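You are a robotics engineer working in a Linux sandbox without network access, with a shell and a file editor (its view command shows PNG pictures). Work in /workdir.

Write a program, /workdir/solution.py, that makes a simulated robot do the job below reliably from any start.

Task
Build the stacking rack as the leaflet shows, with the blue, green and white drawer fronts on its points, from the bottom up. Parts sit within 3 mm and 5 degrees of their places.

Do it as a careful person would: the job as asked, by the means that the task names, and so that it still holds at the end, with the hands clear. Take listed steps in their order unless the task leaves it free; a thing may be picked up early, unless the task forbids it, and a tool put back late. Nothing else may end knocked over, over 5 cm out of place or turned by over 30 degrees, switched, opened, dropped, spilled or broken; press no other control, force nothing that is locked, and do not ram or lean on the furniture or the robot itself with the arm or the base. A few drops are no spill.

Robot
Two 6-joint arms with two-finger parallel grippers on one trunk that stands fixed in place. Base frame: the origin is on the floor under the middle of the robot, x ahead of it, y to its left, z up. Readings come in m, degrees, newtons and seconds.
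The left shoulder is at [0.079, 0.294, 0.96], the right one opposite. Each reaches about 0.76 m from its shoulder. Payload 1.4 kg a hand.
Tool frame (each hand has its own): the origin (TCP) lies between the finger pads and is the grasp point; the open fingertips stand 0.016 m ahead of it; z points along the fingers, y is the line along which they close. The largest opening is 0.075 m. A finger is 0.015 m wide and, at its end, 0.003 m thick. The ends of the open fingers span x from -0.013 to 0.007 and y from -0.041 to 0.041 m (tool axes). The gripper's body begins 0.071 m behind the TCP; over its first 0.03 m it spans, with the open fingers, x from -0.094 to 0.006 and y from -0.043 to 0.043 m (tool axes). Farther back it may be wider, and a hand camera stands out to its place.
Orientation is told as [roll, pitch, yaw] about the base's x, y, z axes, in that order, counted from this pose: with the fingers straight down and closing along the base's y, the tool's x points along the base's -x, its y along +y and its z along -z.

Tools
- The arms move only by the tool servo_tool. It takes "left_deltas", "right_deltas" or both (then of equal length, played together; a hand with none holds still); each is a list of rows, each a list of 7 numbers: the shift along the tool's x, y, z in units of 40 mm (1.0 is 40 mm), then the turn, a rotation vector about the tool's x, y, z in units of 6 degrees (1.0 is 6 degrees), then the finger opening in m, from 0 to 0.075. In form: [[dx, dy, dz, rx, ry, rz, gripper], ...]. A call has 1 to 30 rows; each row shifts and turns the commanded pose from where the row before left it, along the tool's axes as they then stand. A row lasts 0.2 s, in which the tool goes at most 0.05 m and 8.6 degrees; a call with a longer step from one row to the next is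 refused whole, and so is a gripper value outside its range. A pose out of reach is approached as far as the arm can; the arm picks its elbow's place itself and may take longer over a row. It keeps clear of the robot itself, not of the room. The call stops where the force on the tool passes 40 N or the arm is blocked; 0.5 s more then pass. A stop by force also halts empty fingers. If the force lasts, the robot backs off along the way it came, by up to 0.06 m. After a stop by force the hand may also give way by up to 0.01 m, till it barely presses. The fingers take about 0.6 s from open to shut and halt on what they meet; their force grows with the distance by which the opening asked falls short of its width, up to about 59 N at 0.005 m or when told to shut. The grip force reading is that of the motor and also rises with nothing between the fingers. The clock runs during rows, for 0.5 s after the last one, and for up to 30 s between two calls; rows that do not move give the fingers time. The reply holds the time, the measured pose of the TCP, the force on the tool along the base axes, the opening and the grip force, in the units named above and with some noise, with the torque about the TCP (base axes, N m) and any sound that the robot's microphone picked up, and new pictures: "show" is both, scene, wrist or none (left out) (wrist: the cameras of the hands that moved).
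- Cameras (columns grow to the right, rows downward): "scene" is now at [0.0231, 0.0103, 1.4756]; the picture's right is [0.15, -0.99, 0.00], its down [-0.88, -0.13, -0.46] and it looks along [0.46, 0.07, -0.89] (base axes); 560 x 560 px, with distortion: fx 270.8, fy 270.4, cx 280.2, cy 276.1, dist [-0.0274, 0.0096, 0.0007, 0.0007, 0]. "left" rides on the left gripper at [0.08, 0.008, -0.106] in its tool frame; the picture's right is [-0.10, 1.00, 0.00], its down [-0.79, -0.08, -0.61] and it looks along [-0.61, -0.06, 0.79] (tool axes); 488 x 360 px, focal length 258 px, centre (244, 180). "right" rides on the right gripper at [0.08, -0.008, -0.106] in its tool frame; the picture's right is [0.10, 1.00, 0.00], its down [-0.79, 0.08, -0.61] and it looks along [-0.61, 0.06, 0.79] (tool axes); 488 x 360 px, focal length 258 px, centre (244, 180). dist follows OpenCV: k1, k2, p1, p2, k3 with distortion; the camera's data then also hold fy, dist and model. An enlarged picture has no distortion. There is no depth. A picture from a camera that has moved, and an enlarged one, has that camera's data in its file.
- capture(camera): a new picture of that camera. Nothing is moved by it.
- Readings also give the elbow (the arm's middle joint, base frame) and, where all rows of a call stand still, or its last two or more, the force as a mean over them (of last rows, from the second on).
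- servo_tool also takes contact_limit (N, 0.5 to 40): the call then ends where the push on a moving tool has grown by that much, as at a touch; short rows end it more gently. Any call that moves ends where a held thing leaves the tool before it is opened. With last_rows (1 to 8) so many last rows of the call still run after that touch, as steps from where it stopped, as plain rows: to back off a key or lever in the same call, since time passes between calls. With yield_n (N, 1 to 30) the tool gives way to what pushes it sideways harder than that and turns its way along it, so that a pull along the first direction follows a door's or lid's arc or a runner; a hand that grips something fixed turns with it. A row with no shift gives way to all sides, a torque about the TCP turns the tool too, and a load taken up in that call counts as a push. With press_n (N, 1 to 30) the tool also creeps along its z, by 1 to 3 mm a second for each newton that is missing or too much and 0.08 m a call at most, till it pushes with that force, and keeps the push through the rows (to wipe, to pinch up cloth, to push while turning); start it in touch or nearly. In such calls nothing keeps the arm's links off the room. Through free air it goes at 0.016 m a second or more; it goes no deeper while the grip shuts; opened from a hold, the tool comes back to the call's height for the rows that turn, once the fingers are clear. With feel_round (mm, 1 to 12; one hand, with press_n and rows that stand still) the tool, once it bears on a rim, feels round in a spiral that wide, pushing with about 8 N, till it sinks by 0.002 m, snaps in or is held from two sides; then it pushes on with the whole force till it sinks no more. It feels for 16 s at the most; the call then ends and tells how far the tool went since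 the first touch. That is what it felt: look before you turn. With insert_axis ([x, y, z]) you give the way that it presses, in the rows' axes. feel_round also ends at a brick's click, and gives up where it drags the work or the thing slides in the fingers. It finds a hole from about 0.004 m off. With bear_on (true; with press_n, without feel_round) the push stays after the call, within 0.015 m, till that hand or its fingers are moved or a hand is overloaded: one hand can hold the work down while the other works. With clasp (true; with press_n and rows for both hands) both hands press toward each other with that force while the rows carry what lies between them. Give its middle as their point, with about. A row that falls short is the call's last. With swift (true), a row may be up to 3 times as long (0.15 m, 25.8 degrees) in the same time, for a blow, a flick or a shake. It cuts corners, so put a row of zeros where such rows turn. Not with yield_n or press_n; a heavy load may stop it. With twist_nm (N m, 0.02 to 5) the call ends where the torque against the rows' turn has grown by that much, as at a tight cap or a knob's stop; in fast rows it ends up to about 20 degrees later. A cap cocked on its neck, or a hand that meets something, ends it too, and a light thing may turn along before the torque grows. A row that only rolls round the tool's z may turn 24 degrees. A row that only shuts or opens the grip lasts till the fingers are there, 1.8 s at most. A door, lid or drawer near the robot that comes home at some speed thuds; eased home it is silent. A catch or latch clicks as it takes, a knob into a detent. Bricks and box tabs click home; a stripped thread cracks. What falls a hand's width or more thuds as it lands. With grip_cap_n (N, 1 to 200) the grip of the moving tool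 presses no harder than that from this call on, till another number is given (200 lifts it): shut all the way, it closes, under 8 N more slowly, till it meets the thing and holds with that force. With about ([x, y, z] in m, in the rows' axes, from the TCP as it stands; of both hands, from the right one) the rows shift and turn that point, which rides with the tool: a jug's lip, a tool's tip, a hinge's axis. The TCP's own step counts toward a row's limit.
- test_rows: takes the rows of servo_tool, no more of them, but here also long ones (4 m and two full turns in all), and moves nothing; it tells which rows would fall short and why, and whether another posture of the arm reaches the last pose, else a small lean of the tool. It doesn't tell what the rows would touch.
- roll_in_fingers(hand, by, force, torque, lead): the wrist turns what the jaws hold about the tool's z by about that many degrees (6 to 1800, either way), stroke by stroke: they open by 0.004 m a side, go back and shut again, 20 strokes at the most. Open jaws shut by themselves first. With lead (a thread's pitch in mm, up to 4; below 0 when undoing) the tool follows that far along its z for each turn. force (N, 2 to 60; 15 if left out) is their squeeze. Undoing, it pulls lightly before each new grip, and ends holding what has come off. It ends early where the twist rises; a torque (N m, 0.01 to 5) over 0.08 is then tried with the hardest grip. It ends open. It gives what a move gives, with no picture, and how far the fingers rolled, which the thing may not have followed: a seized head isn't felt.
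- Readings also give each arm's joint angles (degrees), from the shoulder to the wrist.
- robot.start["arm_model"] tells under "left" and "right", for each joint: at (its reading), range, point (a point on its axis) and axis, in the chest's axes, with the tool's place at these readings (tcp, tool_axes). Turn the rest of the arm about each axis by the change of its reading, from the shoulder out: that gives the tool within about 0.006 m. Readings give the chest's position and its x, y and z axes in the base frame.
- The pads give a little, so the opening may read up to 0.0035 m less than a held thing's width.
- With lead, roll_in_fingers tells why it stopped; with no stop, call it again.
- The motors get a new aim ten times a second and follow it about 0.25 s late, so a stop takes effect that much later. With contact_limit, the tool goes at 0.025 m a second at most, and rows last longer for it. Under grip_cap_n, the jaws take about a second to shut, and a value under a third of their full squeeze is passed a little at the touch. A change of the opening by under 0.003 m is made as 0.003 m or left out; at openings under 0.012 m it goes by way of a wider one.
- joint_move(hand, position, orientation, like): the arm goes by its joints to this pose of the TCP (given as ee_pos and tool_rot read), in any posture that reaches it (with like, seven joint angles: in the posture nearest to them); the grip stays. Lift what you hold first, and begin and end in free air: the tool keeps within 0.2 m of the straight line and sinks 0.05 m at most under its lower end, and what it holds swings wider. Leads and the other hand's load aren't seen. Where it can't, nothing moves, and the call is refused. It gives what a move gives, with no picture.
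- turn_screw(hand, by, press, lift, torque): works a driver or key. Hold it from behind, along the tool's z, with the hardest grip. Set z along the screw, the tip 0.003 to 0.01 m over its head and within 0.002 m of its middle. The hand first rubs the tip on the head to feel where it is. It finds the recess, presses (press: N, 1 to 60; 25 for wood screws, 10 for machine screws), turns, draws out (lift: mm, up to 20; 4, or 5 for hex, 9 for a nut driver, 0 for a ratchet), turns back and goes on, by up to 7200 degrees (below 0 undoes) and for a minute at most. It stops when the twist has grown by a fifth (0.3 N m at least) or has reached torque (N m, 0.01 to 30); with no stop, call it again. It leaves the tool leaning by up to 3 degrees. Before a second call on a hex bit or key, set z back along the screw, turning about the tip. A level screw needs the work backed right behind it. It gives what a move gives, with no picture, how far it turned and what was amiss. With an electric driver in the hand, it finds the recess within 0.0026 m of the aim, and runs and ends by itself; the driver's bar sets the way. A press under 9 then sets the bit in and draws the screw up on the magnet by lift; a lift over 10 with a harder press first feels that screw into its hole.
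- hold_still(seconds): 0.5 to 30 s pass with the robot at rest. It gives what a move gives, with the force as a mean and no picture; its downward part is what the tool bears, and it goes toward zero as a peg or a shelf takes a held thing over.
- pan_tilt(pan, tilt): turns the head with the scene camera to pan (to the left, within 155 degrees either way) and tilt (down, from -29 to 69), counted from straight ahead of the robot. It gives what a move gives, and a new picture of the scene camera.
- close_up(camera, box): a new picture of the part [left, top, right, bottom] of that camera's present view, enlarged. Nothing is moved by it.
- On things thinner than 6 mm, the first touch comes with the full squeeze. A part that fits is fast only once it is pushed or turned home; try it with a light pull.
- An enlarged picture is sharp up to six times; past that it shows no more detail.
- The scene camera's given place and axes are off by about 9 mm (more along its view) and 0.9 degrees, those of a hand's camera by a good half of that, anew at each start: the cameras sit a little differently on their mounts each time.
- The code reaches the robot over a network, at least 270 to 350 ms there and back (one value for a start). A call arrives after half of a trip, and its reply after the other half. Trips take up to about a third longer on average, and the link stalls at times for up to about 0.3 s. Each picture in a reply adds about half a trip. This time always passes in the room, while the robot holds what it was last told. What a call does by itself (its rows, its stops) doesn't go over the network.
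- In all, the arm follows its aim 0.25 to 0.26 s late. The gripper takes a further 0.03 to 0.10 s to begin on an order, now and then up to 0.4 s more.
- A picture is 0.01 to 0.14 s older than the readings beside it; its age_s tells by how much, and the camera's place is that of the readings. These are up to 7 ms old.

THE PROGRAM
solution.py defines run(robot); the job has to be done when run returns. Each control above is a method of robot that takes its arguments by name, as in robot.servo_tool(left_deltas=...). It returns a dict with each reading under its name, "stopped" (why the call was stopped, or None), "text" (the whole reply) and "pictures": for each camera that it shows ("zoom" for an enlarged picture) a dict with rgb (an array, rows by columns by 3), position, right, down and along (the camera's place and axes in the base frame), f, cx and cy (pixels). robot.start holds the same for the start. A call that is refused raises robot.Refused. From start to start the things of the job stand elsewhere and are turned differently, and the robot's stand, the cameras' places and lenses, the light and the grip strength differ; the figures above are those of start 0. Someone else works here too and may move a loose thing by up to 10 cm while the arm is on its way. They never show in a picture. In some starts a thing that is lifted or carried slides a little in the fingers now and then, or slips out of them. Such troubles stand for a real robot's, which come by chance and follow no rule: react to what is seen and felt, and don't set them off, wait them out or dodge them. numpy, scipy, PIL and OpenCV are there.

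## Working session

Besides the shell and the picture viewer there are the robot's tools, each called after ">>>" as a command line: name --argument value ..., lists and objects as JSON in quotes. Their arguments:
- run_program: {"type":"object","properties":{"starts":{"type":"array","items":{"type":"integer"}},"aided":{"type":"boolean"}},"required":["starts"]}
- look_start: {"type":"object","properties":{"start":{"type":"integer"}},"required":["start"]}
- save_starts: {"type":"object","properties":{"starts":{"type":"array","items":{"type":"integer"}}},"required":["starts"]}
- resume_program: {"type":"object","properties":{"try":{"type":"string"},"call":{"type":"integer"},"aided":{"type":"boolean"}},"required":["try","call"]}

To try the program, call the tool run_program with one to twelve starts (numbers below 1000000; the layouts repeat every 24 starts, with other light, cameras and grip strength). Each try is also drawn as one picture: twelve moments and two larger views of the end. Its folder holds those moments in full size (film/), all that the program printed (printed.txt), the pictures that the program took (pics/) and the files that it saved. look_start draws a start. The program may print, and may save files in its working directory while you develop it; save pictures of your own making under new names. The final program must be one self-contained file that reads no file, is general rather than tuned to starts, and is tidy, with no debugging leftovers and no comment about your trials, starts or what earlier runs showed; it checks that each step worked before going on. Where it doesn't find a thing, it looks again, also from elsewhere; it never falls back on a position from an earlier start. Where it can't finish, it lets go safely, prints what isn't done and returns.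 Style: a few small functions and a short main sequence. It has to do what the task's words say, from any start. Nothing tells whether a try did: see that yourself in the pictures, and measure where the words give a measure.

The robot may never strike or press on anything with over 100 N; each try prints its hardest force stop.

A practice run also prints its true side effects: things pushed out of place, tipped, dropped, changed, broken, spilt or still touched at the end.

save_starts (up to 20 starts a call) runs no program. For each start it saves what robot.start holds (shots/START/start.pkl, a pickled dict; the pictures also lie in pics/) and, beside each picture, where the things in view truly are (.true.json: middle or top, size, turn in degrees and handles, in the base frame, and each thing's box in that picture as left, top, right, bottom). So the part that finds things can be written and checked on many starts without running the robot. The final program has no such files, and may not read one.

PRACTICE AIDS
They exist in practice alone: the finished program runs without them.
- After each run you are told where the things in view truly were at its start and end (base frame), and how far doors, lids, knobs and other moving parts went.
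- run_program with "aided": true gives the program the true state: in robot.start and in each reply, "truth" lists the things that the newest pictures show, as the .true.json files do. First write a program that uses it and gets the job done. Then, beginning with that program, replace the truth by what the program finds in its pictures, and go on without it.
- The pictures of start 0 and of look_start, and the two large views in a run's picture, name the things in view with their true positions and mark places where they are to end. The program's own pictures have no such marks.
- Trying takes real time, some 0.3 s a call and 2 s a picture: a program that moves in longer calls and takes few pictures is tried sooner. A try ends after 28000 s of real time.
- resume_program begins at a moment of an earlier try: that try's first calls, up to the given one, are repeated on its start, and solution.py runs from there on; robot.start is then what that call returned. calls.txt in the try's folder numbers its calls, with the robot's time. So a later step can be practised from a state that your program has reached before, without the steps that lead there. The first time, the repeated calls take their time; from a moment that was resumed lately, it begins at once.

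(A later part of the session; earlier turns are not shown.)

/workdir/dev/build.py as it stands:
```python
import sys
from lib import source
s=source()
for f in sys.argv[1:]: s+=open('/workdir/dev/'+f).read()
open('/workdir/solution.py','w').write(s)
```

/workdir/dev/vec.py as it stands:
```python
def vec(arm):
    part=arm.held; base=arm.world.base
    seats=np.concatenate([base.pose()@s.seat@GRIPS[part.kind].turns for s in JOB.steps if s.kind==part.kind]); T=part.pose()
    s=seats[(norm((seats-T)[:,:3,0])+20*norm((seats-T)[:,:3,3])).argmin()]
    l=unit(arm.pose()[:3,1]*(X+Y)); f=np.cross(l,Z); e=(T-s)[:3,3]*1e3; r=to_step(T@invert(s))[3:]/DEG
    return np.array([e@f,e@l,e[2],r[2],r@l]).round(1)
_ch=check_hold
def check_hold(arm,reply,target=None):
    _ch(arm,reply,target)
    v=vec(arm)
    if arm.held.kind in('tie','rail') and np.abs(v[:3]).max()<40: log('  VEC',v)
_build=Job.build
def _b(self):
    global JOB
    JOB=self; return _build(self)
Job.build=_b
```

>>> run_program --starts '[482,483,484,485,486,487,488,489,490,491,492,493]' --aided true

```text
start 482: the program ran to its end; ended at 1231 s after 510 calls; force stops 0; side effects: none; picture: runs/063_start482/film.png
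truly, at the start (base frame, m): rack base middle [0.51, 0.265, 0.764], turned -91.0 degrees; pointed rail middle [0.337, -0.011, 0.751], turned -1.0 degrees; pointed rail middle [0.441, 0.049, 0.751], turned 12.0 degrees; blue slab front middle [0.473, 0.554, 0.761], turned -89.0 degrees; rack post middle [0.451, -0.068, 0.785], turned -108.0 degrees; rack post middle [0.376, -0.139, 0.785], turned -107.0 degrees; rack post middle [0.46, -0.132, 0.785], turned -86.0 degrees; rack post middle [0.602, -0.062, 0.785], turned -119.0 degrees; pointed rail middle [0.702, 0.044, 0.751], turned -6.0 degrees; pointed rail middle [0.503, 0.033, 0.751], turned 2.0 degrees; green slab front middle [0.624, 0.575, 0.761], turned -86.0 degrees; rack post middle [0.297, -0.127, 0.785], turned -103.0 degrees; rack post middle [0.426, -0.243, 0.785], turned -69.0 degrees; rack post middle [0.626, -0.135, 0.785], turned -101.0 degrees; rack post middle [0.536, -0.209, 0.785], turned -67.0 degrees; pointed rail middle [0.613, 0.054, 0.751], turned -1.0 degrees
truly, at the end (base frame, m): rack base middle [0.432, 0.245, 0.764], turned -55.0 degrees; pointed rail middle [0.481, 0.175, 0.771], turned 125.0 degrees; pointed rail middle [0.481, 0.175, 0.845], turned 125.0 degrees; blue slab front middle [0.432, 0.244, 0.803], turned -55.0 degrees; rack post middle [0.428, 0.138, 0.817], turned -178.0 degrees; rack post middle [0.332, 0.278, 0.817], turned -124.0 degrees; rack post middle [0.533, 0.212, 0.891], turned -53.0 degrees; pointed rail middle [0.385, 0.315, 0.919], turned -55.0 degrees; pointed rail middle [0.384, 0.315, 0.771], turned 125.0 degrees; green slab front middle [0.433, 0.244, 0.877], turned -55.0 degrees; rack post middle [0.332, 0.278, 0.891], turned -49.0 degrees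; rack post middle [0.429, 0.139, 0.891], turned -28.0 degrees; pointed rail middle [0.481, 0.175, 0.919], turned -55.0 degrees; pointed rail middle [0.384, 0.315, 0.845], turned 125.0 degrees; white slab front middle [0.433, 0.246, 0.951], turned -56.0 degrees; tie bar middle [0.485, 0.282, 0.926], turned -55.0 degrees
[510] The rack is built.

start 483: the program ran to its end; ended at 1205 s after 509 calls; force stops 0; side effects: none; picture: runs/063_start483/film.png
truly, at the start (base frame, m): rack base middle [0.495, 0.3, 0.764], turned -90.0 degrees; pointed rail middle [0.356, 0.051, 0.751], turned 19.0 degrees; pointed rail middle [0.286, -0.004, 0.751], turned 1.0 degrees; blue slab front middle [0.479, 0.636, 0.761], turned -87.0 degrees; rack post middle [0.344, -0.107, 0.785], turned -118.0 degrees; rack post middle [0.446, -0.108, 0.785], turned -99.0 degrees; rack post middle [0.509, -0.094, 0.785], turned -107.0 degrees; rack post middle [0.558, -0.102, 0.785], turned -77.0 degrees; pointed rail middle [0.457, 0.013, 0.751], turned 156.0 degrees; pointed rail middle [0.75, 0.241, 0.751], turned -112.0 degrees; green slab front middle [0.62, 0.657, 0.761], turned -101.0 degrees; rack post middle [0.35, -0.172, 0.785], turned -80.0 degrees; rack post middle [0.491, -0.198, 0.785], turned -86.0 degrees; rack post middle [0.618, -0.15, 0.785], turned -67.0 degrees; rack post middle [0.569, -0.163, 0.785], turned -77.0 degrees; pointed rail middle [0.549, 0.037, 0.751], turned 169.0 degrees
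truly, at the end (base frame, m): rack base middle [0.41, 0.242, 0.764], turned -47.0 degrees; pointed rail middle [0.468, 0.179, 0.771], turned 133.0 degrees; pointed rail middle [0.353, 0.304, 0.771], turned 133.0 degrees; blue slab front middle [0.41, 0.242, 0.803], turned -47.0 degrees; rack post middle [0.305, 0.261, 0.817], turned -144.0 degrees; rack post middle [0.516, 0.223, 0.891], turned 11.0 degrees; pointed rail middle [0.468, 0.179, 0.845], turned -47.0 degrees; pointed rail middle [0.352, 0.304, 0.919], turned -47.0 degrees; green slab front middle [0.41, 0.242, 0.877], turned -47.0 degrees; rack post middle [0.421, 0.135, 0.817], turned -143.0 degrees; rack post middle [0.421, 0.135, 0.891], turned -23.0 degrees; rack post middle [0.306, 0.26, 0.891], turned 7.0 degrees; pointed rail middle [0.352, 0.304, 0.845], turned -47.0 degrees; pointed rail middle [0.469, 0.179, 0.919], turned -47.0 degrees; white slab front middle [0.411, 0.241, 0.951], turned -47.0 degrees; tie bar middle [0.457, 0.285, 0.926], turned -47.0 degrees
[509] The rack is built.

start 484: the program ran to its end; ended at 1291 s after 546 calls; force stops 0; side effects: none; picture: runs/063_start484/film.png
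truly, at the start (base frame, m): rack base middle [0.57, 0.265, 0.764], turned 2.0 degrees; pointed rail middle [0.325, 0.021, 0.751], turned 6.0 degrees; pointed rail middle [0.396, 0.04, 0.751], turned 1.0 degrees; blue slab front middle [0.472, 0.659, 0.761], turned -87.0 degrees; rack post middle [0.339, -0.092, 0.785], turned -86.0 degrees; rack post middle [0.407, -0.104, 0.785], turned -94.0 degrees; rack post middle [0.544, 0.013, 0.785], turned -88.0 degrees; rack post middle [0.59, 0.026, 0.785], turned -115.0 degrees; pointed rail middle [0.452, -0.004, 0.751], turned -2.0 degrees; pointed rail middle [0.5, 0.018, 0.751], turned -2.0 degrees; green slab front middle [0.615, 0.64, 0.761], turned -74.0 degrees; rack post middle [0.363, -0.19, 0.785], turned -90.0 degrees; rack post middle [0.41, -0.195, 0.785], turned -115.0 degrees; rack post middle [0.537, -0.095, 0.785], turned -100.0 degrees; rack post middle [0.496, -0.166, 0.785], turned -94.0 degrees; pointed rail middle [0.739, 0.092, 0.751], turned -130.0 degrees
truly, at the end (base frame, m): rack base middle [0.496, 0.301, 0.764], turned -34.0 degrees; pointed rail middle [0.427, 0.35, 0.771], turned 145.0 degrees; pointed rail middle [0.567, 0.253, 0.771], turned 145.0 degrees; blue slab front middle [0.496, 0.301, 0.803], turned -34.0 degrees; rack post middle [0.53, 0.2, 0.817], turned -145.0 degrees; rack post middle [0.603, 0.306, 0.891], turned -43.0 degrees; pointed rail middle [0.567, 0.253, 0.845], turned 145.0 degrees; pointed rail middle [0.426, 0.349, 0.845], turned 146.0 degrees; green slab front middle [0.495, 0.302, 0.877], turned -34.0 degrees; rack post middle [0.39, 0.297, 0.817], turned -153.0 degrees; rack post middle [0.53, 0.2, 0.891], turned -129.0 degrees; rack post middle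 [0.463, 0.403, 0.891], turned 0.0 degrees; rack post middle [0.39, 0.297, 0.891], turned -129.0 degrees; pointed rail middle [0.566, 0.253, 0.919], turned -35.0 degrees; pointed rail middle [0.426, 0.35, 0.919], turned 145.0 degrees; white slab front middle [0.495, 0.301, 0.951], turned -35.0 degrees
[478] the left arm fell short: stopped in row 8 (left hand): the held thing 
[546] The rack is built.

start 485: the program ran to its end; ended at 1404 s after 582 calls; force stops 0; side effects: none; picture: runs/063_start485/film.png
truly, at the start (base frame, m): rack base middle [0.502, 0.299, 0.764], turned -92.0 degrees; pointed rail middle [0.316, 0.012, 0.751], turned 18.0 degrees; pointed rail middle [0.398, 0.024, 0.751], turned -4.0 degrees; blue slab front middle [0.493, 0.664, 0.761], turned -102.0 degrees; rack post middle [0.349, -0.108, 0.785], turned -88.0 degrees; rack post middle [0.481, -0.046, 0.785], turned -100.0 degrees; rack post middle [0.43, -0.092, 0.785], turned -75.0 degrees; rack post middle [0.549, -0.1, 0.785], turned -105.0 degrees; pointed rail middle [0.549, 0.082, 0.751], turned 29.0 degrees; pointed rail middle [0.352, -0.157, 0.751], turned 84.0 degrees; green slab front middle [0.642, 0.654, 0.761], turned -85.0 degrees; rack post middle [0.411, -0.208, 0.785], turned -87.0 degrees; rack post middle [0.487, -0.208, 0.785], turned -86.0 degrees; rack post middle [0.494, -0.118, 0.785], turned -58.0 degrees; rack post middle [0.573, -0.148, 0.785], turned -115.0 degrees; pointed rail middle [0.761, 0.082, 0.751], turned -65.0 degrees
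truly, at the end (base frame, m): rack base middle [0.469, 0.367, 0.764], turned -128.0 degrees; pointed rail middle [0.417, 0.3, 0.771], turned 52.0 degrees; pointed rail middle [0.521, 0.435, 0.771], turned 52.0 degrees; blue slab front middle [0.469, 0.369, 0.803], turned -127.0 degrees; rack post middle [0.468, 0.261, 0.817], turned -92.0 degrees; rack post middle [0.47, 0.474, 0.817], turned 80.0 degrees; rack post middle [0.47, 0.473, 0.891], turned 36.0 degrees; pointed rail middle [0.521, 0.435, 0.845], turned 52.0 degrees; pointed rail middle [0.417, 0.299, 0.845], turned 52.0 degrees; green slab front middle [0.468, 0.367, 0.877], turned -127.0 degrees; rack post middle [0.468, 0.26, 0.891], turned -71.0 degrees; rack post middle [0.366, 0.338, 0.817], turned 86.0 degrees; rack post middle [0.366, 0.338, 0.891], turned 16.0 degrees; pointed rail middle [0.417, 0.299, 0.919], turned -127.0 degrees; pointed rail middle [0.521, 0.435, 0.919], turned -128.0 degrees; white slab front middle [0.469, 0.365, 0.951], turned 53.0 degrees
[582] The rack is built.

start 486: the program ran to its end; ended at 1169 s after 494 calls; force stops 0; side effects: none; picture: runs/063_start486/film.png
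truly, at the start (base frame, m): rack base middle [0.547, 0.224, 0.764], turned -89.0 degrees; pointed rail middle [0.362, 0.011, 0.751], turned -9.0 degrees; pointed rail middle [0.397, -0.354, 0.751], turned 127.0 degrees; blue slab front middle [0.513, 0.502, 0.761], turned -90.0 degrees; rack post middle [0.366, -0.168, 0.785], turned -110.0 degrees; rack post middle [0.551, -0.073, 0.785], turned -117.0 degrees; rack post middle [0.629, -0.059, 0.785], turned -122.0 degrees; rack post middle [0.717, -0.099, 0.785], turned -56.0 degrees; pointed rail middle [0.456, -0.027, 0.751], turned 27.0 degrees; pointed rail middle [0.673, 0.19, 0.751], turned -174.0 degrees; green slab front middle [0.635, 0.485, 0.761], turned -82.0 degrees; rack post middle [0.341, -0.256, 0.785], turned -92.0 degrees; rack post middle [0.483, -0.254, 0.785], turned -104.0 degrees; rack post middle [0.536, -0.207, 0.785], turned -102.0 degrees; rack post middle [0.742, -0.221, 0.785], turned -80.0 degrees; pointed rail middle [0.639, 0.008, 0.751], turned -77.0 degrees
truly, at the end (base frame, m): rack base middle [0.464, 0.173, 0.764], turned -43.0 degrees; pointed rail middle [0.527, 0.115, 0.771], turned 137.0 degrees; pointed rail middle [0.526, 0.115, 0.845], turned 137.0 degrees; blue slab front middle [0.464, 0.172, 0.803], turned -43.0 degrees; rack post middle [0.483, 0.069, 0.891], turned -90.0 degrees; rack post middle [0.358, 0.184, 0.891], turned 37.0 degrees; pointed rail middle [0.402, 0.231, 0.771], turned 137.0 degrees; pointed rail middle [0.401, 0.231, 0.919], turned -43.0 degrees; green slab front middle [0.463, 0.172, 0.877], turned -43.0 degrees; rack post middle [0.57, 0.162, 0.891], turned 30.0 degrees; rack post middle [0.483, 0.069, 0.817], turned -40.0 degrees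; rack post middle [0.358, 0.184, 0.817], turned -67.0 degrees; pointed rail middle [0.527, 0.115, 0.919], turned -43.0 degrees; pointed rail middle [0.401, 0.231, 0.845], turned -43.0 degrees; white slab front middle [0.464, 0.173, 0.951], turned -43.0 degrees; tie bar middle [0.507, 0.22, 0.926], turned 137.0 degrees
[281] the green front is not where it was expected.
[494] The rack is built.

start 487: the program ran to its end; ended at 1326 s after 573 calls; force stops 0; side effects: none; picture: runs/063_start487/film.png
truly, at the start (base frame, m): rack base middle [0.498, 0.26, 0.764], turned 88.0 degrees; pointed rail middle [0.313, 0.093, 0.751], turned -5.0 degrees; pointed rail middle [0.375, 0.05, 0.751], turned 2.0 degrees; blue slab front middle [0.472, 0.613, 0.761], turned -91.0 degrees; rack post middle [0.325, -0.106, 0.785], turned -80.0 degrees; rack post middle [0.371, -0.072, 0.785], turned -82.0 degrees; rack post middle [0.482, -0.1, 0.785], turned -104.0 degrees; rack post middle [0.524, -0.096, 0.785], turned -80.0 degrees; pointed rail middle [0.442, 0.04, 0.751], turned 0.0 degrees; pointed rail middle [0.477, -0.228, 0.751], turned 97.0 degrees; green slab front middle [0.591, 0.658, 0.761], turned -89.0 degrees; rack post middle [0.38, -0.15, 0.785], turned -98.0 degrees; rack post middle [0.316, -0.174, 0.785], turned -101.0 degrees; rack post middle [0.592, -0.072, 0.785], turned -103.0 degrees; rack post middle [0.502, -0.161, 0.785], turned -106.0 degrees; pointed rail middle [0.554, 0.059, 0.751], turned -116.0 degrees
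truly, at the end (base frame, m): rack base middle [0.467, 0.325, 0.764], turned 53.0 degrees; pointed rail middle [0.518, 0.392, 0.771], turned 54.0 degrees; pointed rail middle [0.417, 0.256, 0.771], turned 53.0 degrees; blue slab front middle [0.468, 0.324, 0.803], turned -126.0 degrees; rack post middle [0.467, 0.431, 0.817], turned 66.0 degrees; rack post middle [0.57, 0.354, 0.891], turned -126.0 degrees; rack post middle [0.467, 0.431, 0.891], turned 61.0 degrees; pointed rail middle [0.518, 0.392, 0.845], turned 53.0 degrees; pointed rail middle [0.518, 0.392, 0.919], turned 53.0 degrees; green slab front middle [0.467, 0.325, 0.877], turned -127.0 degrees; rack post middle [0.365, 0.294, 0.817], turned -86.0 degrees; rack post middle [0.468, 0.218, 0.817], turned -74.0 degrees; rack post middle [0.365, 0.294, 0.891], turned 2.0 degrees; rack post middle [0.468, 0.218, 0.891], turned -93.0 degrees; pointed rail middle [0.417, 0.256, 0.845], turned -127.0 degrees; pointed rail middle [0.417, 0.255, 0.919], turned 54.0 degrees
[83] the rail is not where it was expected.
[435] the tie does not go home.
[573] The rack is built.

start 488: the program ran to its end; ended at 1475 s after 606 calls; force stops 0; side effects: none; picture: runs/063_start488/film.png
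truly, at the start (base frame, m): rack base middle [0.738, 0.089, 0.764], turned -3.0 degrees; pointed rail middle [0.402, -0.417, 0.751], turned 78.0 degrees; pointed rail middle [0.387, -0.118, 0.751], turned 0.0 degrees; blue slab front middle [0.472, 0.465, 0.761], turned -90.0 degrees; rack post middle [0.333, -0.243, 0.785], turned -114.0 degrees; rack post middle [0.337, -0.162, 0.785], turned -97.0 degrees; rack post middle [0.439, -0.24, 0.785], turned -88.0 degrees; rack post middle [0.498, -0.203, 0.785], turned -71.0 degrees; pointed rail middle [0.487, -0.082, 0.751], turned 7.0 degrees; pointed rail middle [0.523, 0.143, 0.751], turned 173.0 degrees; green slab front middle [0.598, 0.482, 0.761], turned 100.0 degrees; rack post middle [0.373, -0.321, 0.785], turned -86.0 degrees; rack post middle [0.296, -0.289, 0.785], turned -90.0 degrees; rack post middle [0.539, -0.195, 0.785], turned -85.0 degrees; rack post middle [0.544, -0.351, 0.785], turned -76.0 degrees; pointed rail middle [0.785, -0.159, 0.751], turned 49.0 degrees
truly, at the end (base frame, m): rack base middle [0.462, 0.186, 0.764], turned 7.0 degrees; pointed rail middle [0.548, 0.197, 0.919], turned 7.0 degrees; pointed rail middle [0.548, 0.196, 0.845], turned 7.0 degrees; blue slab front middle [0.463, 0.186, 0.803], turned -173.0 degrees; rack post middle [0.539, 0.26, 0.817], turned 47.0 degrees; rack post middle [0.555, 0.133, 0.817], turned -117.0 degrees; rack post middle [0.555, 0.133, 0.891], turned -109.0 degrees; rack post middle [0.386, 0.112, 0.817], turned 16.0 degrees; pointed rail middle [0.378, 0.176, 0.771], turned 7.0 degrees; pointed rail middle [0.547, 0.196, 0.771], turned -173.0 degrees; green slab front middle [0.462, 0.187, 0.877], turned 7.0 degrees; rack post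 middle [0.37, 0.239, 0.891], turned -80.0 degrees; rack post middle [0.539, 0.26, 0.891], turned 67.0 degrees; rack post middle [0.386, 0.112, 0.891], turned -14.0 degrees; rack post middle [0.37, 0.239, 0.817], turned -23.0 degrees; pointed rail middle [0.378, 0.175, 0.919], turned -173.0 degrees
[33] the tie is not where it was expected.
[606] The rack is built.

start 489: the program ran to its end; ended at 1427 s after 586 calls; force stops 0; side effects: none; picture: runs/063_start489/film.png
truly, at the start (base frame, m): rack base middle [0.519, 0.113, 0.764], turned -81.0 degrees; pointed rail middle [0.3, -0.081, 0.751], turned 3.0 degrees; pointed rail middle [0.365, -0.046, 0.751], turned 8.0 degrees; blue slab front middle [0.465, 0.417, 0.761], turned -91.0 degrees; rack post middle [0.371, -0.256, 0.785], turned -119.0 degrees; rack post middle [0.415, -0.236, 0.785], turned -79.0 degrees; rack post middle [0.5, -0.143, 0.785], turned -86.0 degrees; rack post middle [0.63, -0.194, 0.785], turned -80.0 degrees; pointed rail middle [0.43, -0.117, 0.751], turned -4.0 degrees; pointed rail middle [0.759, 0.069, 0.751], turned 142.0 degrees; green slab front middle [0.614, 0.417, 0.761], turned -106.0 degrees; rack post middle [0.317, -0.244, 0.785], turned -127.0 degrees; rack post middle [0.469, -0.23, 0.785], turned -114.0 degrees; rack post middle [0.543, -0.226, 0.785], turned -74.0 degrees; rack post middle [0.513, -0.291, 0.785], turned -91.0 degrees; pointed rail middle [0.63, -0.096, 0.751], turned 89.0 degrees
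truly, at the end (base frame, m): rack base middle [0.525, 0.132, 0.764], turned -60.0 degrees; pointed rail middle [0.568, 0.058, 0.771], turned 120.0 degrees; pointed rail middle [0.482, 0.205, 0.771], turned 120.0 degrees; blue slab front middle [0.525, 0.132, 0.803], turned -60.0 degrees; rack post middle [0.623, 0.09, 0.891], turned -4.0 degrees; rack post middle [0.512, 0.026, 0.817], turned -53.0 degrees; rack post middle [0.427, 0.174, 0.891], turned -48.0 degrees; pointed rail middle [0.568, 0.058, 0.845], turned 120.0 degrees; pointed rail middle [0.482, 0.206, 0.919], turned 120.0 degrees; green slab front middle [0.523, 0.131, 0.877], turned -60.0 degrees; rack post middle [0.512, 0.026, 0.891], turned -59.0 degrees; rack post middle [0.427, 0.173, 0.817], turned -86.0 degrees; pointed rail middle [0.482, 0.206, 0.845], turned 120.0 degrees; pointed rail middle [0.568, 0.058, 0.919], turned 120.0 degrees; white slab front middle [0.523, 0.131, 0.951], turned -59.0 degrees; tie bar middle [0.58, 0.164, 0.926], turned 120.0 degrees
[47] the base is not where it was expected.
[586] The rack is built.

start 490: the program ran to its end; ended at 1639 s after 628 calls; force stops 0; side effects: none; picture: runs/063_start490/film.png
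truly, at the start (base frame, m): rack base middle [0.508, 0.174, 0.764], turned -85.0 degrees; pointed rail middle [0.307, -0.048, 0.751], turned 179.0 degrees; pointed rail middle [0.484, -0.426, 0.751], turned -102.0 degrees; blue slab front middle [0.477, 0.497, 0.761], turned -87.0 degrees; rack post middle [0.322, -0.236, 0.785], turned -106.0 degrees; rack post middle [0.393, -0.145, 0.785], turned -54.0 degrees; rack post middle [0.57, -0.193, 0.785], turned -92.0 degrees; rack post middle [0.491, -0.236, 0.785], turned -102.0 degrees; pointed rail middle [0.442, -0.11, 0.751], turned 0.0 degrees; pointed rail middle [0.777, -0.149, 0.751], turned -158.0 degrees; green slab front middle [0.595, 0.493, 0.761], turned -90.0 degrees; rack post middle [0.324, -0.294, 0.785], turned -84.0 degrees; rack post middle [0.517, -0.189, 0.785], turned -73.0 degrees; rack post middle [0.436, -0.268, 0.785], turned -88.0 degrees; rack post middle [0.628, -0.205, 0.785], turned -103.0 degrees; pointed rail middle [0.534, -0.057, 0.751], turned -150.0 degrees
truly, at the end (base frame, m): rack base middle [0.466, 0.211, 0.764], turned -56.0 degrees; pointed rail middle [0.513, 0.14, 0.771], turned -56.0 degrees; pointed rail middle [0.514, 0.14, 0.845], turned -56.0 degrees; blue slab front middle [0.467, 0.211, 0.803], turned -56.0 degrees; rack post middle [0.46, 0.105, 0.891], turned -37.0 degrees; rack post middle [0.46, 0.105, 0.817], turned -124.0 degrees; pointed rail middle [0.419, 0.281, 0.771], turned 124.0 degrees; pointed rail middle [0.513, 0.141, 0.919], turned -56.0 degrees; green slab front middle [0.465, 0.211, 0.877], turned -56.0 degrees; rack post middle [0.365, 0.246, 0.817], turned 59.0 degrees; rack post middle [0.566, 0.176, 0.891], turned 6.0 degrees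; rack post middle [0.365, 0.246, 0.891], turned -38.0 degrees; pointed rail middle [0.418, 0.281, 0.845], turned -56.0 degrees; pointed rail middle [0.418, 0.282, 0.919], turned -56.0 degrees; white slab front middle [0.466, 0.211, 0.951], turned -57.0 degrees; tie bar middle [0.519, 0.247, 0.926], turned -56.0 degrees
[100] the rail is not where it was expected.
[321] the rail does not go home.
[628] The rack is built.

start 491: the program ran to its end; ended at 1171 s after 484 calls; force stops 0; side effects: none; picture: runs/063_start491/film.png
truly, at the start (base frame, m): rack base middle [0.494, 0.189, 0.764], turned 119.0 degrees; pointed rail middle [0.273, -0.015, 0.751], turned -171.0 degrees; pointed rail middle [0.334, -0.06, 0.751], turned 0.0 degrees; blue slab front middle [0.425, 0.543, 0.761], turned -88.0 degrees; rack post middle [0.266, -0.181, 0.785], turned -59.0 degrees; rack post middle [0.377, -0.084, 0.785], turned -83.0 degrees; rack post middle [0.441, -0.101, 0.785], turned -119.0 degrees; rack post middle [0.454, -0.211, 0.785], turned -110.0 degrees; pointed rail middle [0.576, -0.077, 0.751], turned 64.0 degrees; pointed rail middle [0.44, -0.364, 0.751], turned 117.0 degrees; green slab front middle [0.558, 0.475, 0.761], turned -81.0 degrees; rack post middle [0.266, -0.124, 0.785], turned -91.0 degrees; rack post middle [0.358, -0.257, 0.785], turned -68.0 degrees; rack post middle [0.538, -0.19, 0.785], turned -74.0 degrees; rack post middle [0.512, -0.247, 0.785], turned -62.0 degrees; pointed rail middle [0.662, -0.22, 0.751], turned -23.0 degrees
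truly, at the end (base frame, m): rack base middle [0.494, 0.19, 0.764], turned 118.0 degrees; pointed rail middle [0.535, 0.115, 0.771], turned -61.0 degrees; pointed rail middle [0.535, 0.115, 0.845], turned 118.0 degrees; blue slab front middle [0.493, 0.189, 0.803], turned -61.0 degrees; rack post middle [0.398, 0.234, 0.817], turned 175.0 degrees; rack post middle [0.51, 0.295, 0.891], turned -35.0 degrees; pointed rail middle [0.454, 0.265, 0.771], turned 119.0 degrees; pointed rail middle [0.535, 0.115, 0.919], turned 119.0 degrees; green slab front middle [0.495, 0.19, 0.877], turned -62.0 degrees; rack post middle [0.479, 0.084, 0.817], turned -125.0 degrees; rack post middle [0.591, 0.145, 0.891], turned 10.0 degrees; rack post middle [0.479, 0.085, 0.891], turned -91.0 degrees; rack post middle [0.398, 0.234, 0.891], turned 40.0 degrees; pointed rail middle [0.454, 0.265, 0.919], turned -62.0 degrees; pointed rail middle [0.454, 0.265, 0.845], turned -62.0 degrees; white slab front middle [0.494, 0.19, 0.951], turned 118.0 degrees
[247] the post has slid off its grip.
[439] the left arm fell short: stopped in row 8 (left hand): the held thing 
[452] the tie is not where it was expected.
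[484] The rack is built.

start 492: the program ran to its end; ended at 1218 s after 513 calls; force stops 0; side effects: none; picture: runs/063_start492/film.png
truly, at the start (base frame, m): rack base middle [0.563, 0.286, 0.764], turned -113.0 degrees; pointed rail middle [0.323, -0.028, 0.751], turned -8.0 degrees; pointed rail middle [0.394, -0.049, 0.751], turned -5.0 degrees; blue slab front middle [0.49, 0.604, 0.761], turned -94.0 degrees; rack post middle [0.295, -0.158, 0.785], turned -73.0 degrees; rack post middle [0.429, -0.163, 0.785], turned -88.0 degrees; rack post middle [0.601, -0.109, 0.785], turned -76.0 degrees; rack post middle [0.498, -0.132, 0.785], turned -120.0 degrees; pointed rail middle [0.448, 0.01, 0.751], turned 2.0 degrees; pointed rail middle [0.523, 0.003, 0.751], turned -19.0 degrees; green slab front middle [0.625, 0.603, 0.761], turned -96.0 degrees; rack post middle [0.37, -0.18, 0.785], turned -83.0 degrees; rack post middle [0.417, -0.213, 0.785], turned -83.0 degrees; rack post middle [0.496, -0.177, 0.785], turned -76.0 degrees; rack post middle [0.643, -0.236, 0.785], turned -67.0 degrees; pointed rail middle [0.671, 0.031, 0.751], turned -75.0 degrees
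truly, at the end (base frame, m): rack base middle [0.495, 0.315, 0.764], turned -150.0 degrees; pointed rail middle [0.57, 0.357, 0.771], turned 30.0 degrees; pointed rail middle [0.422, 0.272, 0.771], turned 30.0 degrees; blue slab front middle [0.496, 0.315, 0.803], turned -150.0 degrees; rack post middle [0.601, 0.301, 0.817], turned -45.0 degrees; rack post middle [0.453, 0.217, 0.817], turned -93.0 degrees; rack post middle [0.454, 0.217, 0.891], turned -40.0 degrees; rack post middle [0.39, 0.328, 0.817], turned 33.0 degrees; pointed rail middle [0.57, 0.357, 0.845], turned 30.0 degrees; pointed rail middle [0.422, 0.272, 0.845], turned 30.0 degrees; green slab front middle [0.496, 0.316, 0.877], turned -150.0 degrees; rack post middle [0.538, 0.413, 0.817], turned 70.0 degrees; rack post middle [0.601, 0.301, 0.891], turned -71.0 degrees; rack post middle [0.538, 0.413, 0.891], turned 49.0 degrees; rack post middle [0.39, 0.328, 0.891], turned 97.0 degrees; pointed rail middle [0.57, 0.357, 0.919], turned -150.0 degrees
[513] The rack is built.

start 493: the program ran to its end; ended at 1249 s after 525 calls; force stops 0; side effects: none; picture: runs/063_start493/film.png
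truly, at the start (base frame, m): rack base middle [0.509, 0.285, 0.764], turned -95.0 degrees; pointed rail middle [0.304, -0.015, 0.751], turned -8.0 degrees; pointed rail middle [0.439, 0.036, 0.751], turned -12.0 degrees; blue slab front middle [0.474, 0.578, 0.761], turned -90.0 degrees; rack post middle [0.311, -0.146, 0.785], turned -122.0 degrees; rack post middle [0.444, -0.08, 0.785], turned -89.0 degrees; rack post middle [0.456, -0.139, 0.785], turned -96.0 degrees; rack post middle [0.619, -0.142, 0.785], turned -58.0 degrees; pointed rail middle [0.681, -0.064, 0.751], turned 86.0 degrees; pointed rail middle [0.523, -0.01, 0.751], turned -5.0 degrees; green slab front middle [0.615, 0.605, 0.761], turned -81.0 degrees; rack post middle [0.352, -0.211, 0.785], turned -105.0 degrees; rack post middle [0.539, -0.156, 0.785], turned -106.0 degrees; rack post middle [0.438, -0.208, 0.785], turned -123.0 degrees; rack post middle [0.533, -0.21, 0.785], turned -109.0 degrees; pointed rail middle [0.754, 0.16, 0.751], turned -62.0 degrees
truly, at the end (base frame, m): rack base middle [0.402, 0.301, 0.764], turned -137.0 degrees; pointed rail middle [0.464, 0.359, 0.771], turned 43.0 degrees; pointed rail middle [0.34, 0.242, 0.771], turned 43.0 degrees; blue slab front middle [0.401, 0.301, 0.803], turned -136.0 degrees; rack post middle [0.419, 0.406, 0.817], turned 69.0 degrees; rack post middle [0.296, 0.289, 0.817], turned 38.0 degrees; rack post middle [0.296, 0.289, 0.891], turned 17.0 degrees; pointed rail middle [0.34, 0.242, 0.919], turned 44.0 degrees; pointed rail middle [0.464, 0.359, 0.845], turned 44.0 degrees; green slab front middle [0.401, 0.301, 0.877], turned -137.0 degrees; rack post middle [0.384, 0.196, 0.817], turned -92.0 degrees;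 rack post middle [0.419, 0.405, 0.891], turned 41.0 degrees; rack post middle [0.508, 0.313, 0.891], turned -104.0 degrees; rack post middle [0.384, 0.196, 0.891], turned -63.0 degrees; pointed rail middle [0.34, 0.242, 0.845], turned -137.0 degrees; pointed rail middle [0.463, 0.359, 0.919], turned 44.0 degrees
[33] the tie is not where it was expected.
[64] the left arm fell short: stopped in row 5 (left hand): the held thing 
[525] The rack is built.
```

```bash
cd /workdir/dev; cat > tr2.sh <<'E'
#!/bin/bash
# only troubles and final front offsets
for d in /workdir/runs/$1; do echo "$(basename $d): $(grep '!! Trouble\|Giving\|Not fitted' $d/dev.log | sed 's/!! Trouble: //; s/the //g' | cut -c1-48 | tr '\n' ' ' | cut -c1-420) | $(grep 'FRONT head' $d/dev.log | tac | awk '!s[$4]++' | sed 's/.*head //; s/  */ /g' | tr '\n' ' ')"; done
E
chmod +x tr2.sh; ./tr2.sh '063*'; python3 fin.py '063*'; ./sm.sh '063*491' | grep -o '\[23[0-9]\].*' | cut -c1-300
```

```text
063_start482:  | wh3 [ 0.6 -0.2]  gr2 [-0.7 0.4] true [-1.5 -0.2] bl1 [-0.4 0.6] true [-0.8 0.6] 
063_start483:  | wh3 [-0.3 -0.1]  gr2 [0.3 0.2] true [-0.8 -0.7] bl1 [0.9 0. ] true [-0. 0.] 
063_start484: [478] left arm fell short: stopped in row 8 (lef  | wh3 [ 0.2 -0.5]  gr2 [-1.2 -0.2] true [-1.3 0. ] bl1 [-0.4 -0.9] true [ 0. -0.1] 
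063_start485:  | wh3 [-0.8 -1. ]  gr2 [-1. 1.4] true [-0.6 0.9] bl1 [1.5 0.6] true [1.6 1.2] 
063_start486: [281] green front is not where it was expected.  | wh3 [-0.3 -0.1] true [-0.1 -0.1] gr2 [-0.6 1.6] true [-0. 1.4] bl1 [-0.4 0.4] true [-0.7 0.7] 
063_start487: [83] rail is not where it was expected. [435] tie does not go home.  | wh3 [ 0.6 -0.6]  gr2 [-0.2 1.4] true [-0. 0.2] bl1 [0.1 0.1] true [-0.2 -1.3] 
063_start488: [33] tie is not where it was expected.  | wh3 [-0.4 0.6]  gr2 [ 0.4 -0.8] true [-0.1 -1. ] bl1 [-0.2 0.4] true [-1. 0.2] 
063_start489: [47] base is not where it was expected.  | wh3 [-0.2 1.2]  gr2 [0. 1.7] true [-0.5 1.4] bl1 [0.2 0.4] true [-0. 0.] 
063_start490: [100] rail is not where it was expected. [321] rail does not go home.  | wh3 [ 0.2 -0.8]  gr2 [-0.1 0.5] true [0.4 0.9] bl1 [-0.8 -0.9] true [-0.6 -0.8] 
063_start491: [247] post has slid off its grip. [439] left arm fell short: stopped in row 8 (lef [452] tie is not where it was expected.  | wh3 [0.7 0.1] true [439.3 -0.4] gr2 [-0.1 -0.7] true [-0.9 -1.6] bl1 [0.5 1.6] true [-0.4 1.4] 
063_start492:  | wh3 [-0.4 0.1] true [0.2 1.1] gr2 [0.4 0.4] true [1.2 0.5] bl1 [0.6 0.2] true [1.3 0.4] 
063_start493: [33] tie is not where it was expected. [64] left arm fell short: stopped in row 5 (left  | wh3 [-0.7 -0.3]  gr2 [-0.6 0.7] true [-0.8 0.6] bl1 [-0.2 0.9] true [-0.7 0.7] 
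[239]L:po19 [247]!! post has slid off its grip. >... S [265]L:po19 >..... [283]R:po12 >.... [300]L:po18 >... [317]R:po16 >.... S {gr2 [-0. -0.8] true [-0.4 -0.7]} [341]R:ra8 >........ [357]R:ra7 >........... S {gr2 [-0.1 -0.7] true [-0.9 -1.6]} [384]L:wh3 >....... S {wh3 [0.2 0.5] true [439.3  0.3]}
```

View /workdir/v/a.png

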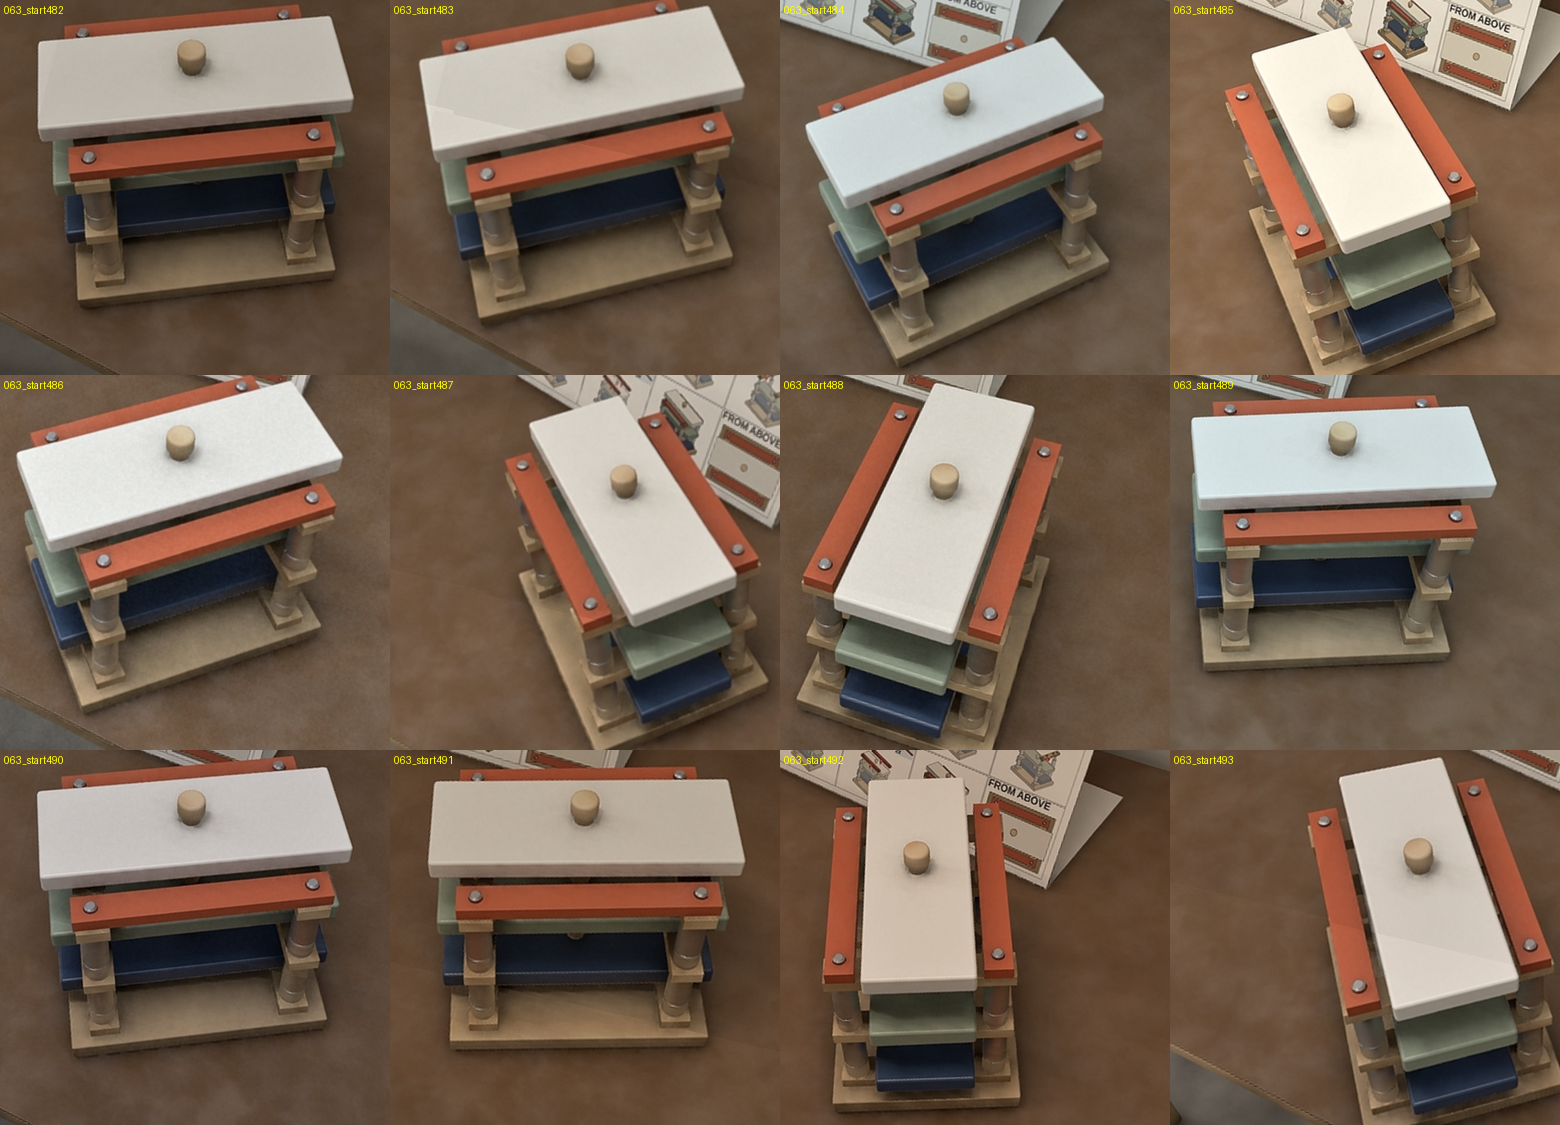

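```bash
cd /workdir; ls; ls src; wc -l src/*.py; diff -r src src_062 && echo same; ls runs | tail -15
```

```text
dev
first
lay
pics
runs
shots
solution.py
src
src_017
src_019
src_021
src_023
src_027
src_028
src_029
src_033
src_038
src_040
src_041
src_043
src_046
src_054
src_056
src_058
src_062
start0
v
a_geometry.py
b_shapes.py
c_filter.py
d_vision.py
e_world.py
f_survey.py
g_arm.py
h_plan.py
i_hands.py
j_job.py
   141 src/a_geometry.py
   103 src/b_shapes.py
   149 src/c_filter.py
   131 src/d_vision.py
   145 src/e_world.py
   296 src/f_survey.py
   255 src/g_arm.py
   293 src/h_plan.py
   289 src/i_hands.py
   536 src/j_job.py
  2338 total
same
061_start481
061_start482
062_start472
063_start482
063_start483
063_start484
063_start485
063_start486
063_start487
063_start488
063_start489
063_start490
063_start491
063_start492
063_start493
```

```bash
cd /workdir/dev; python3 build.py hooks.py full.py vec.py; python3 lint.py; wc -l ../solution.py
```

```text
lines 2339 over120 []
unused top ['run']
unused methods []
unused attrs []
2482 ../solution.py
```

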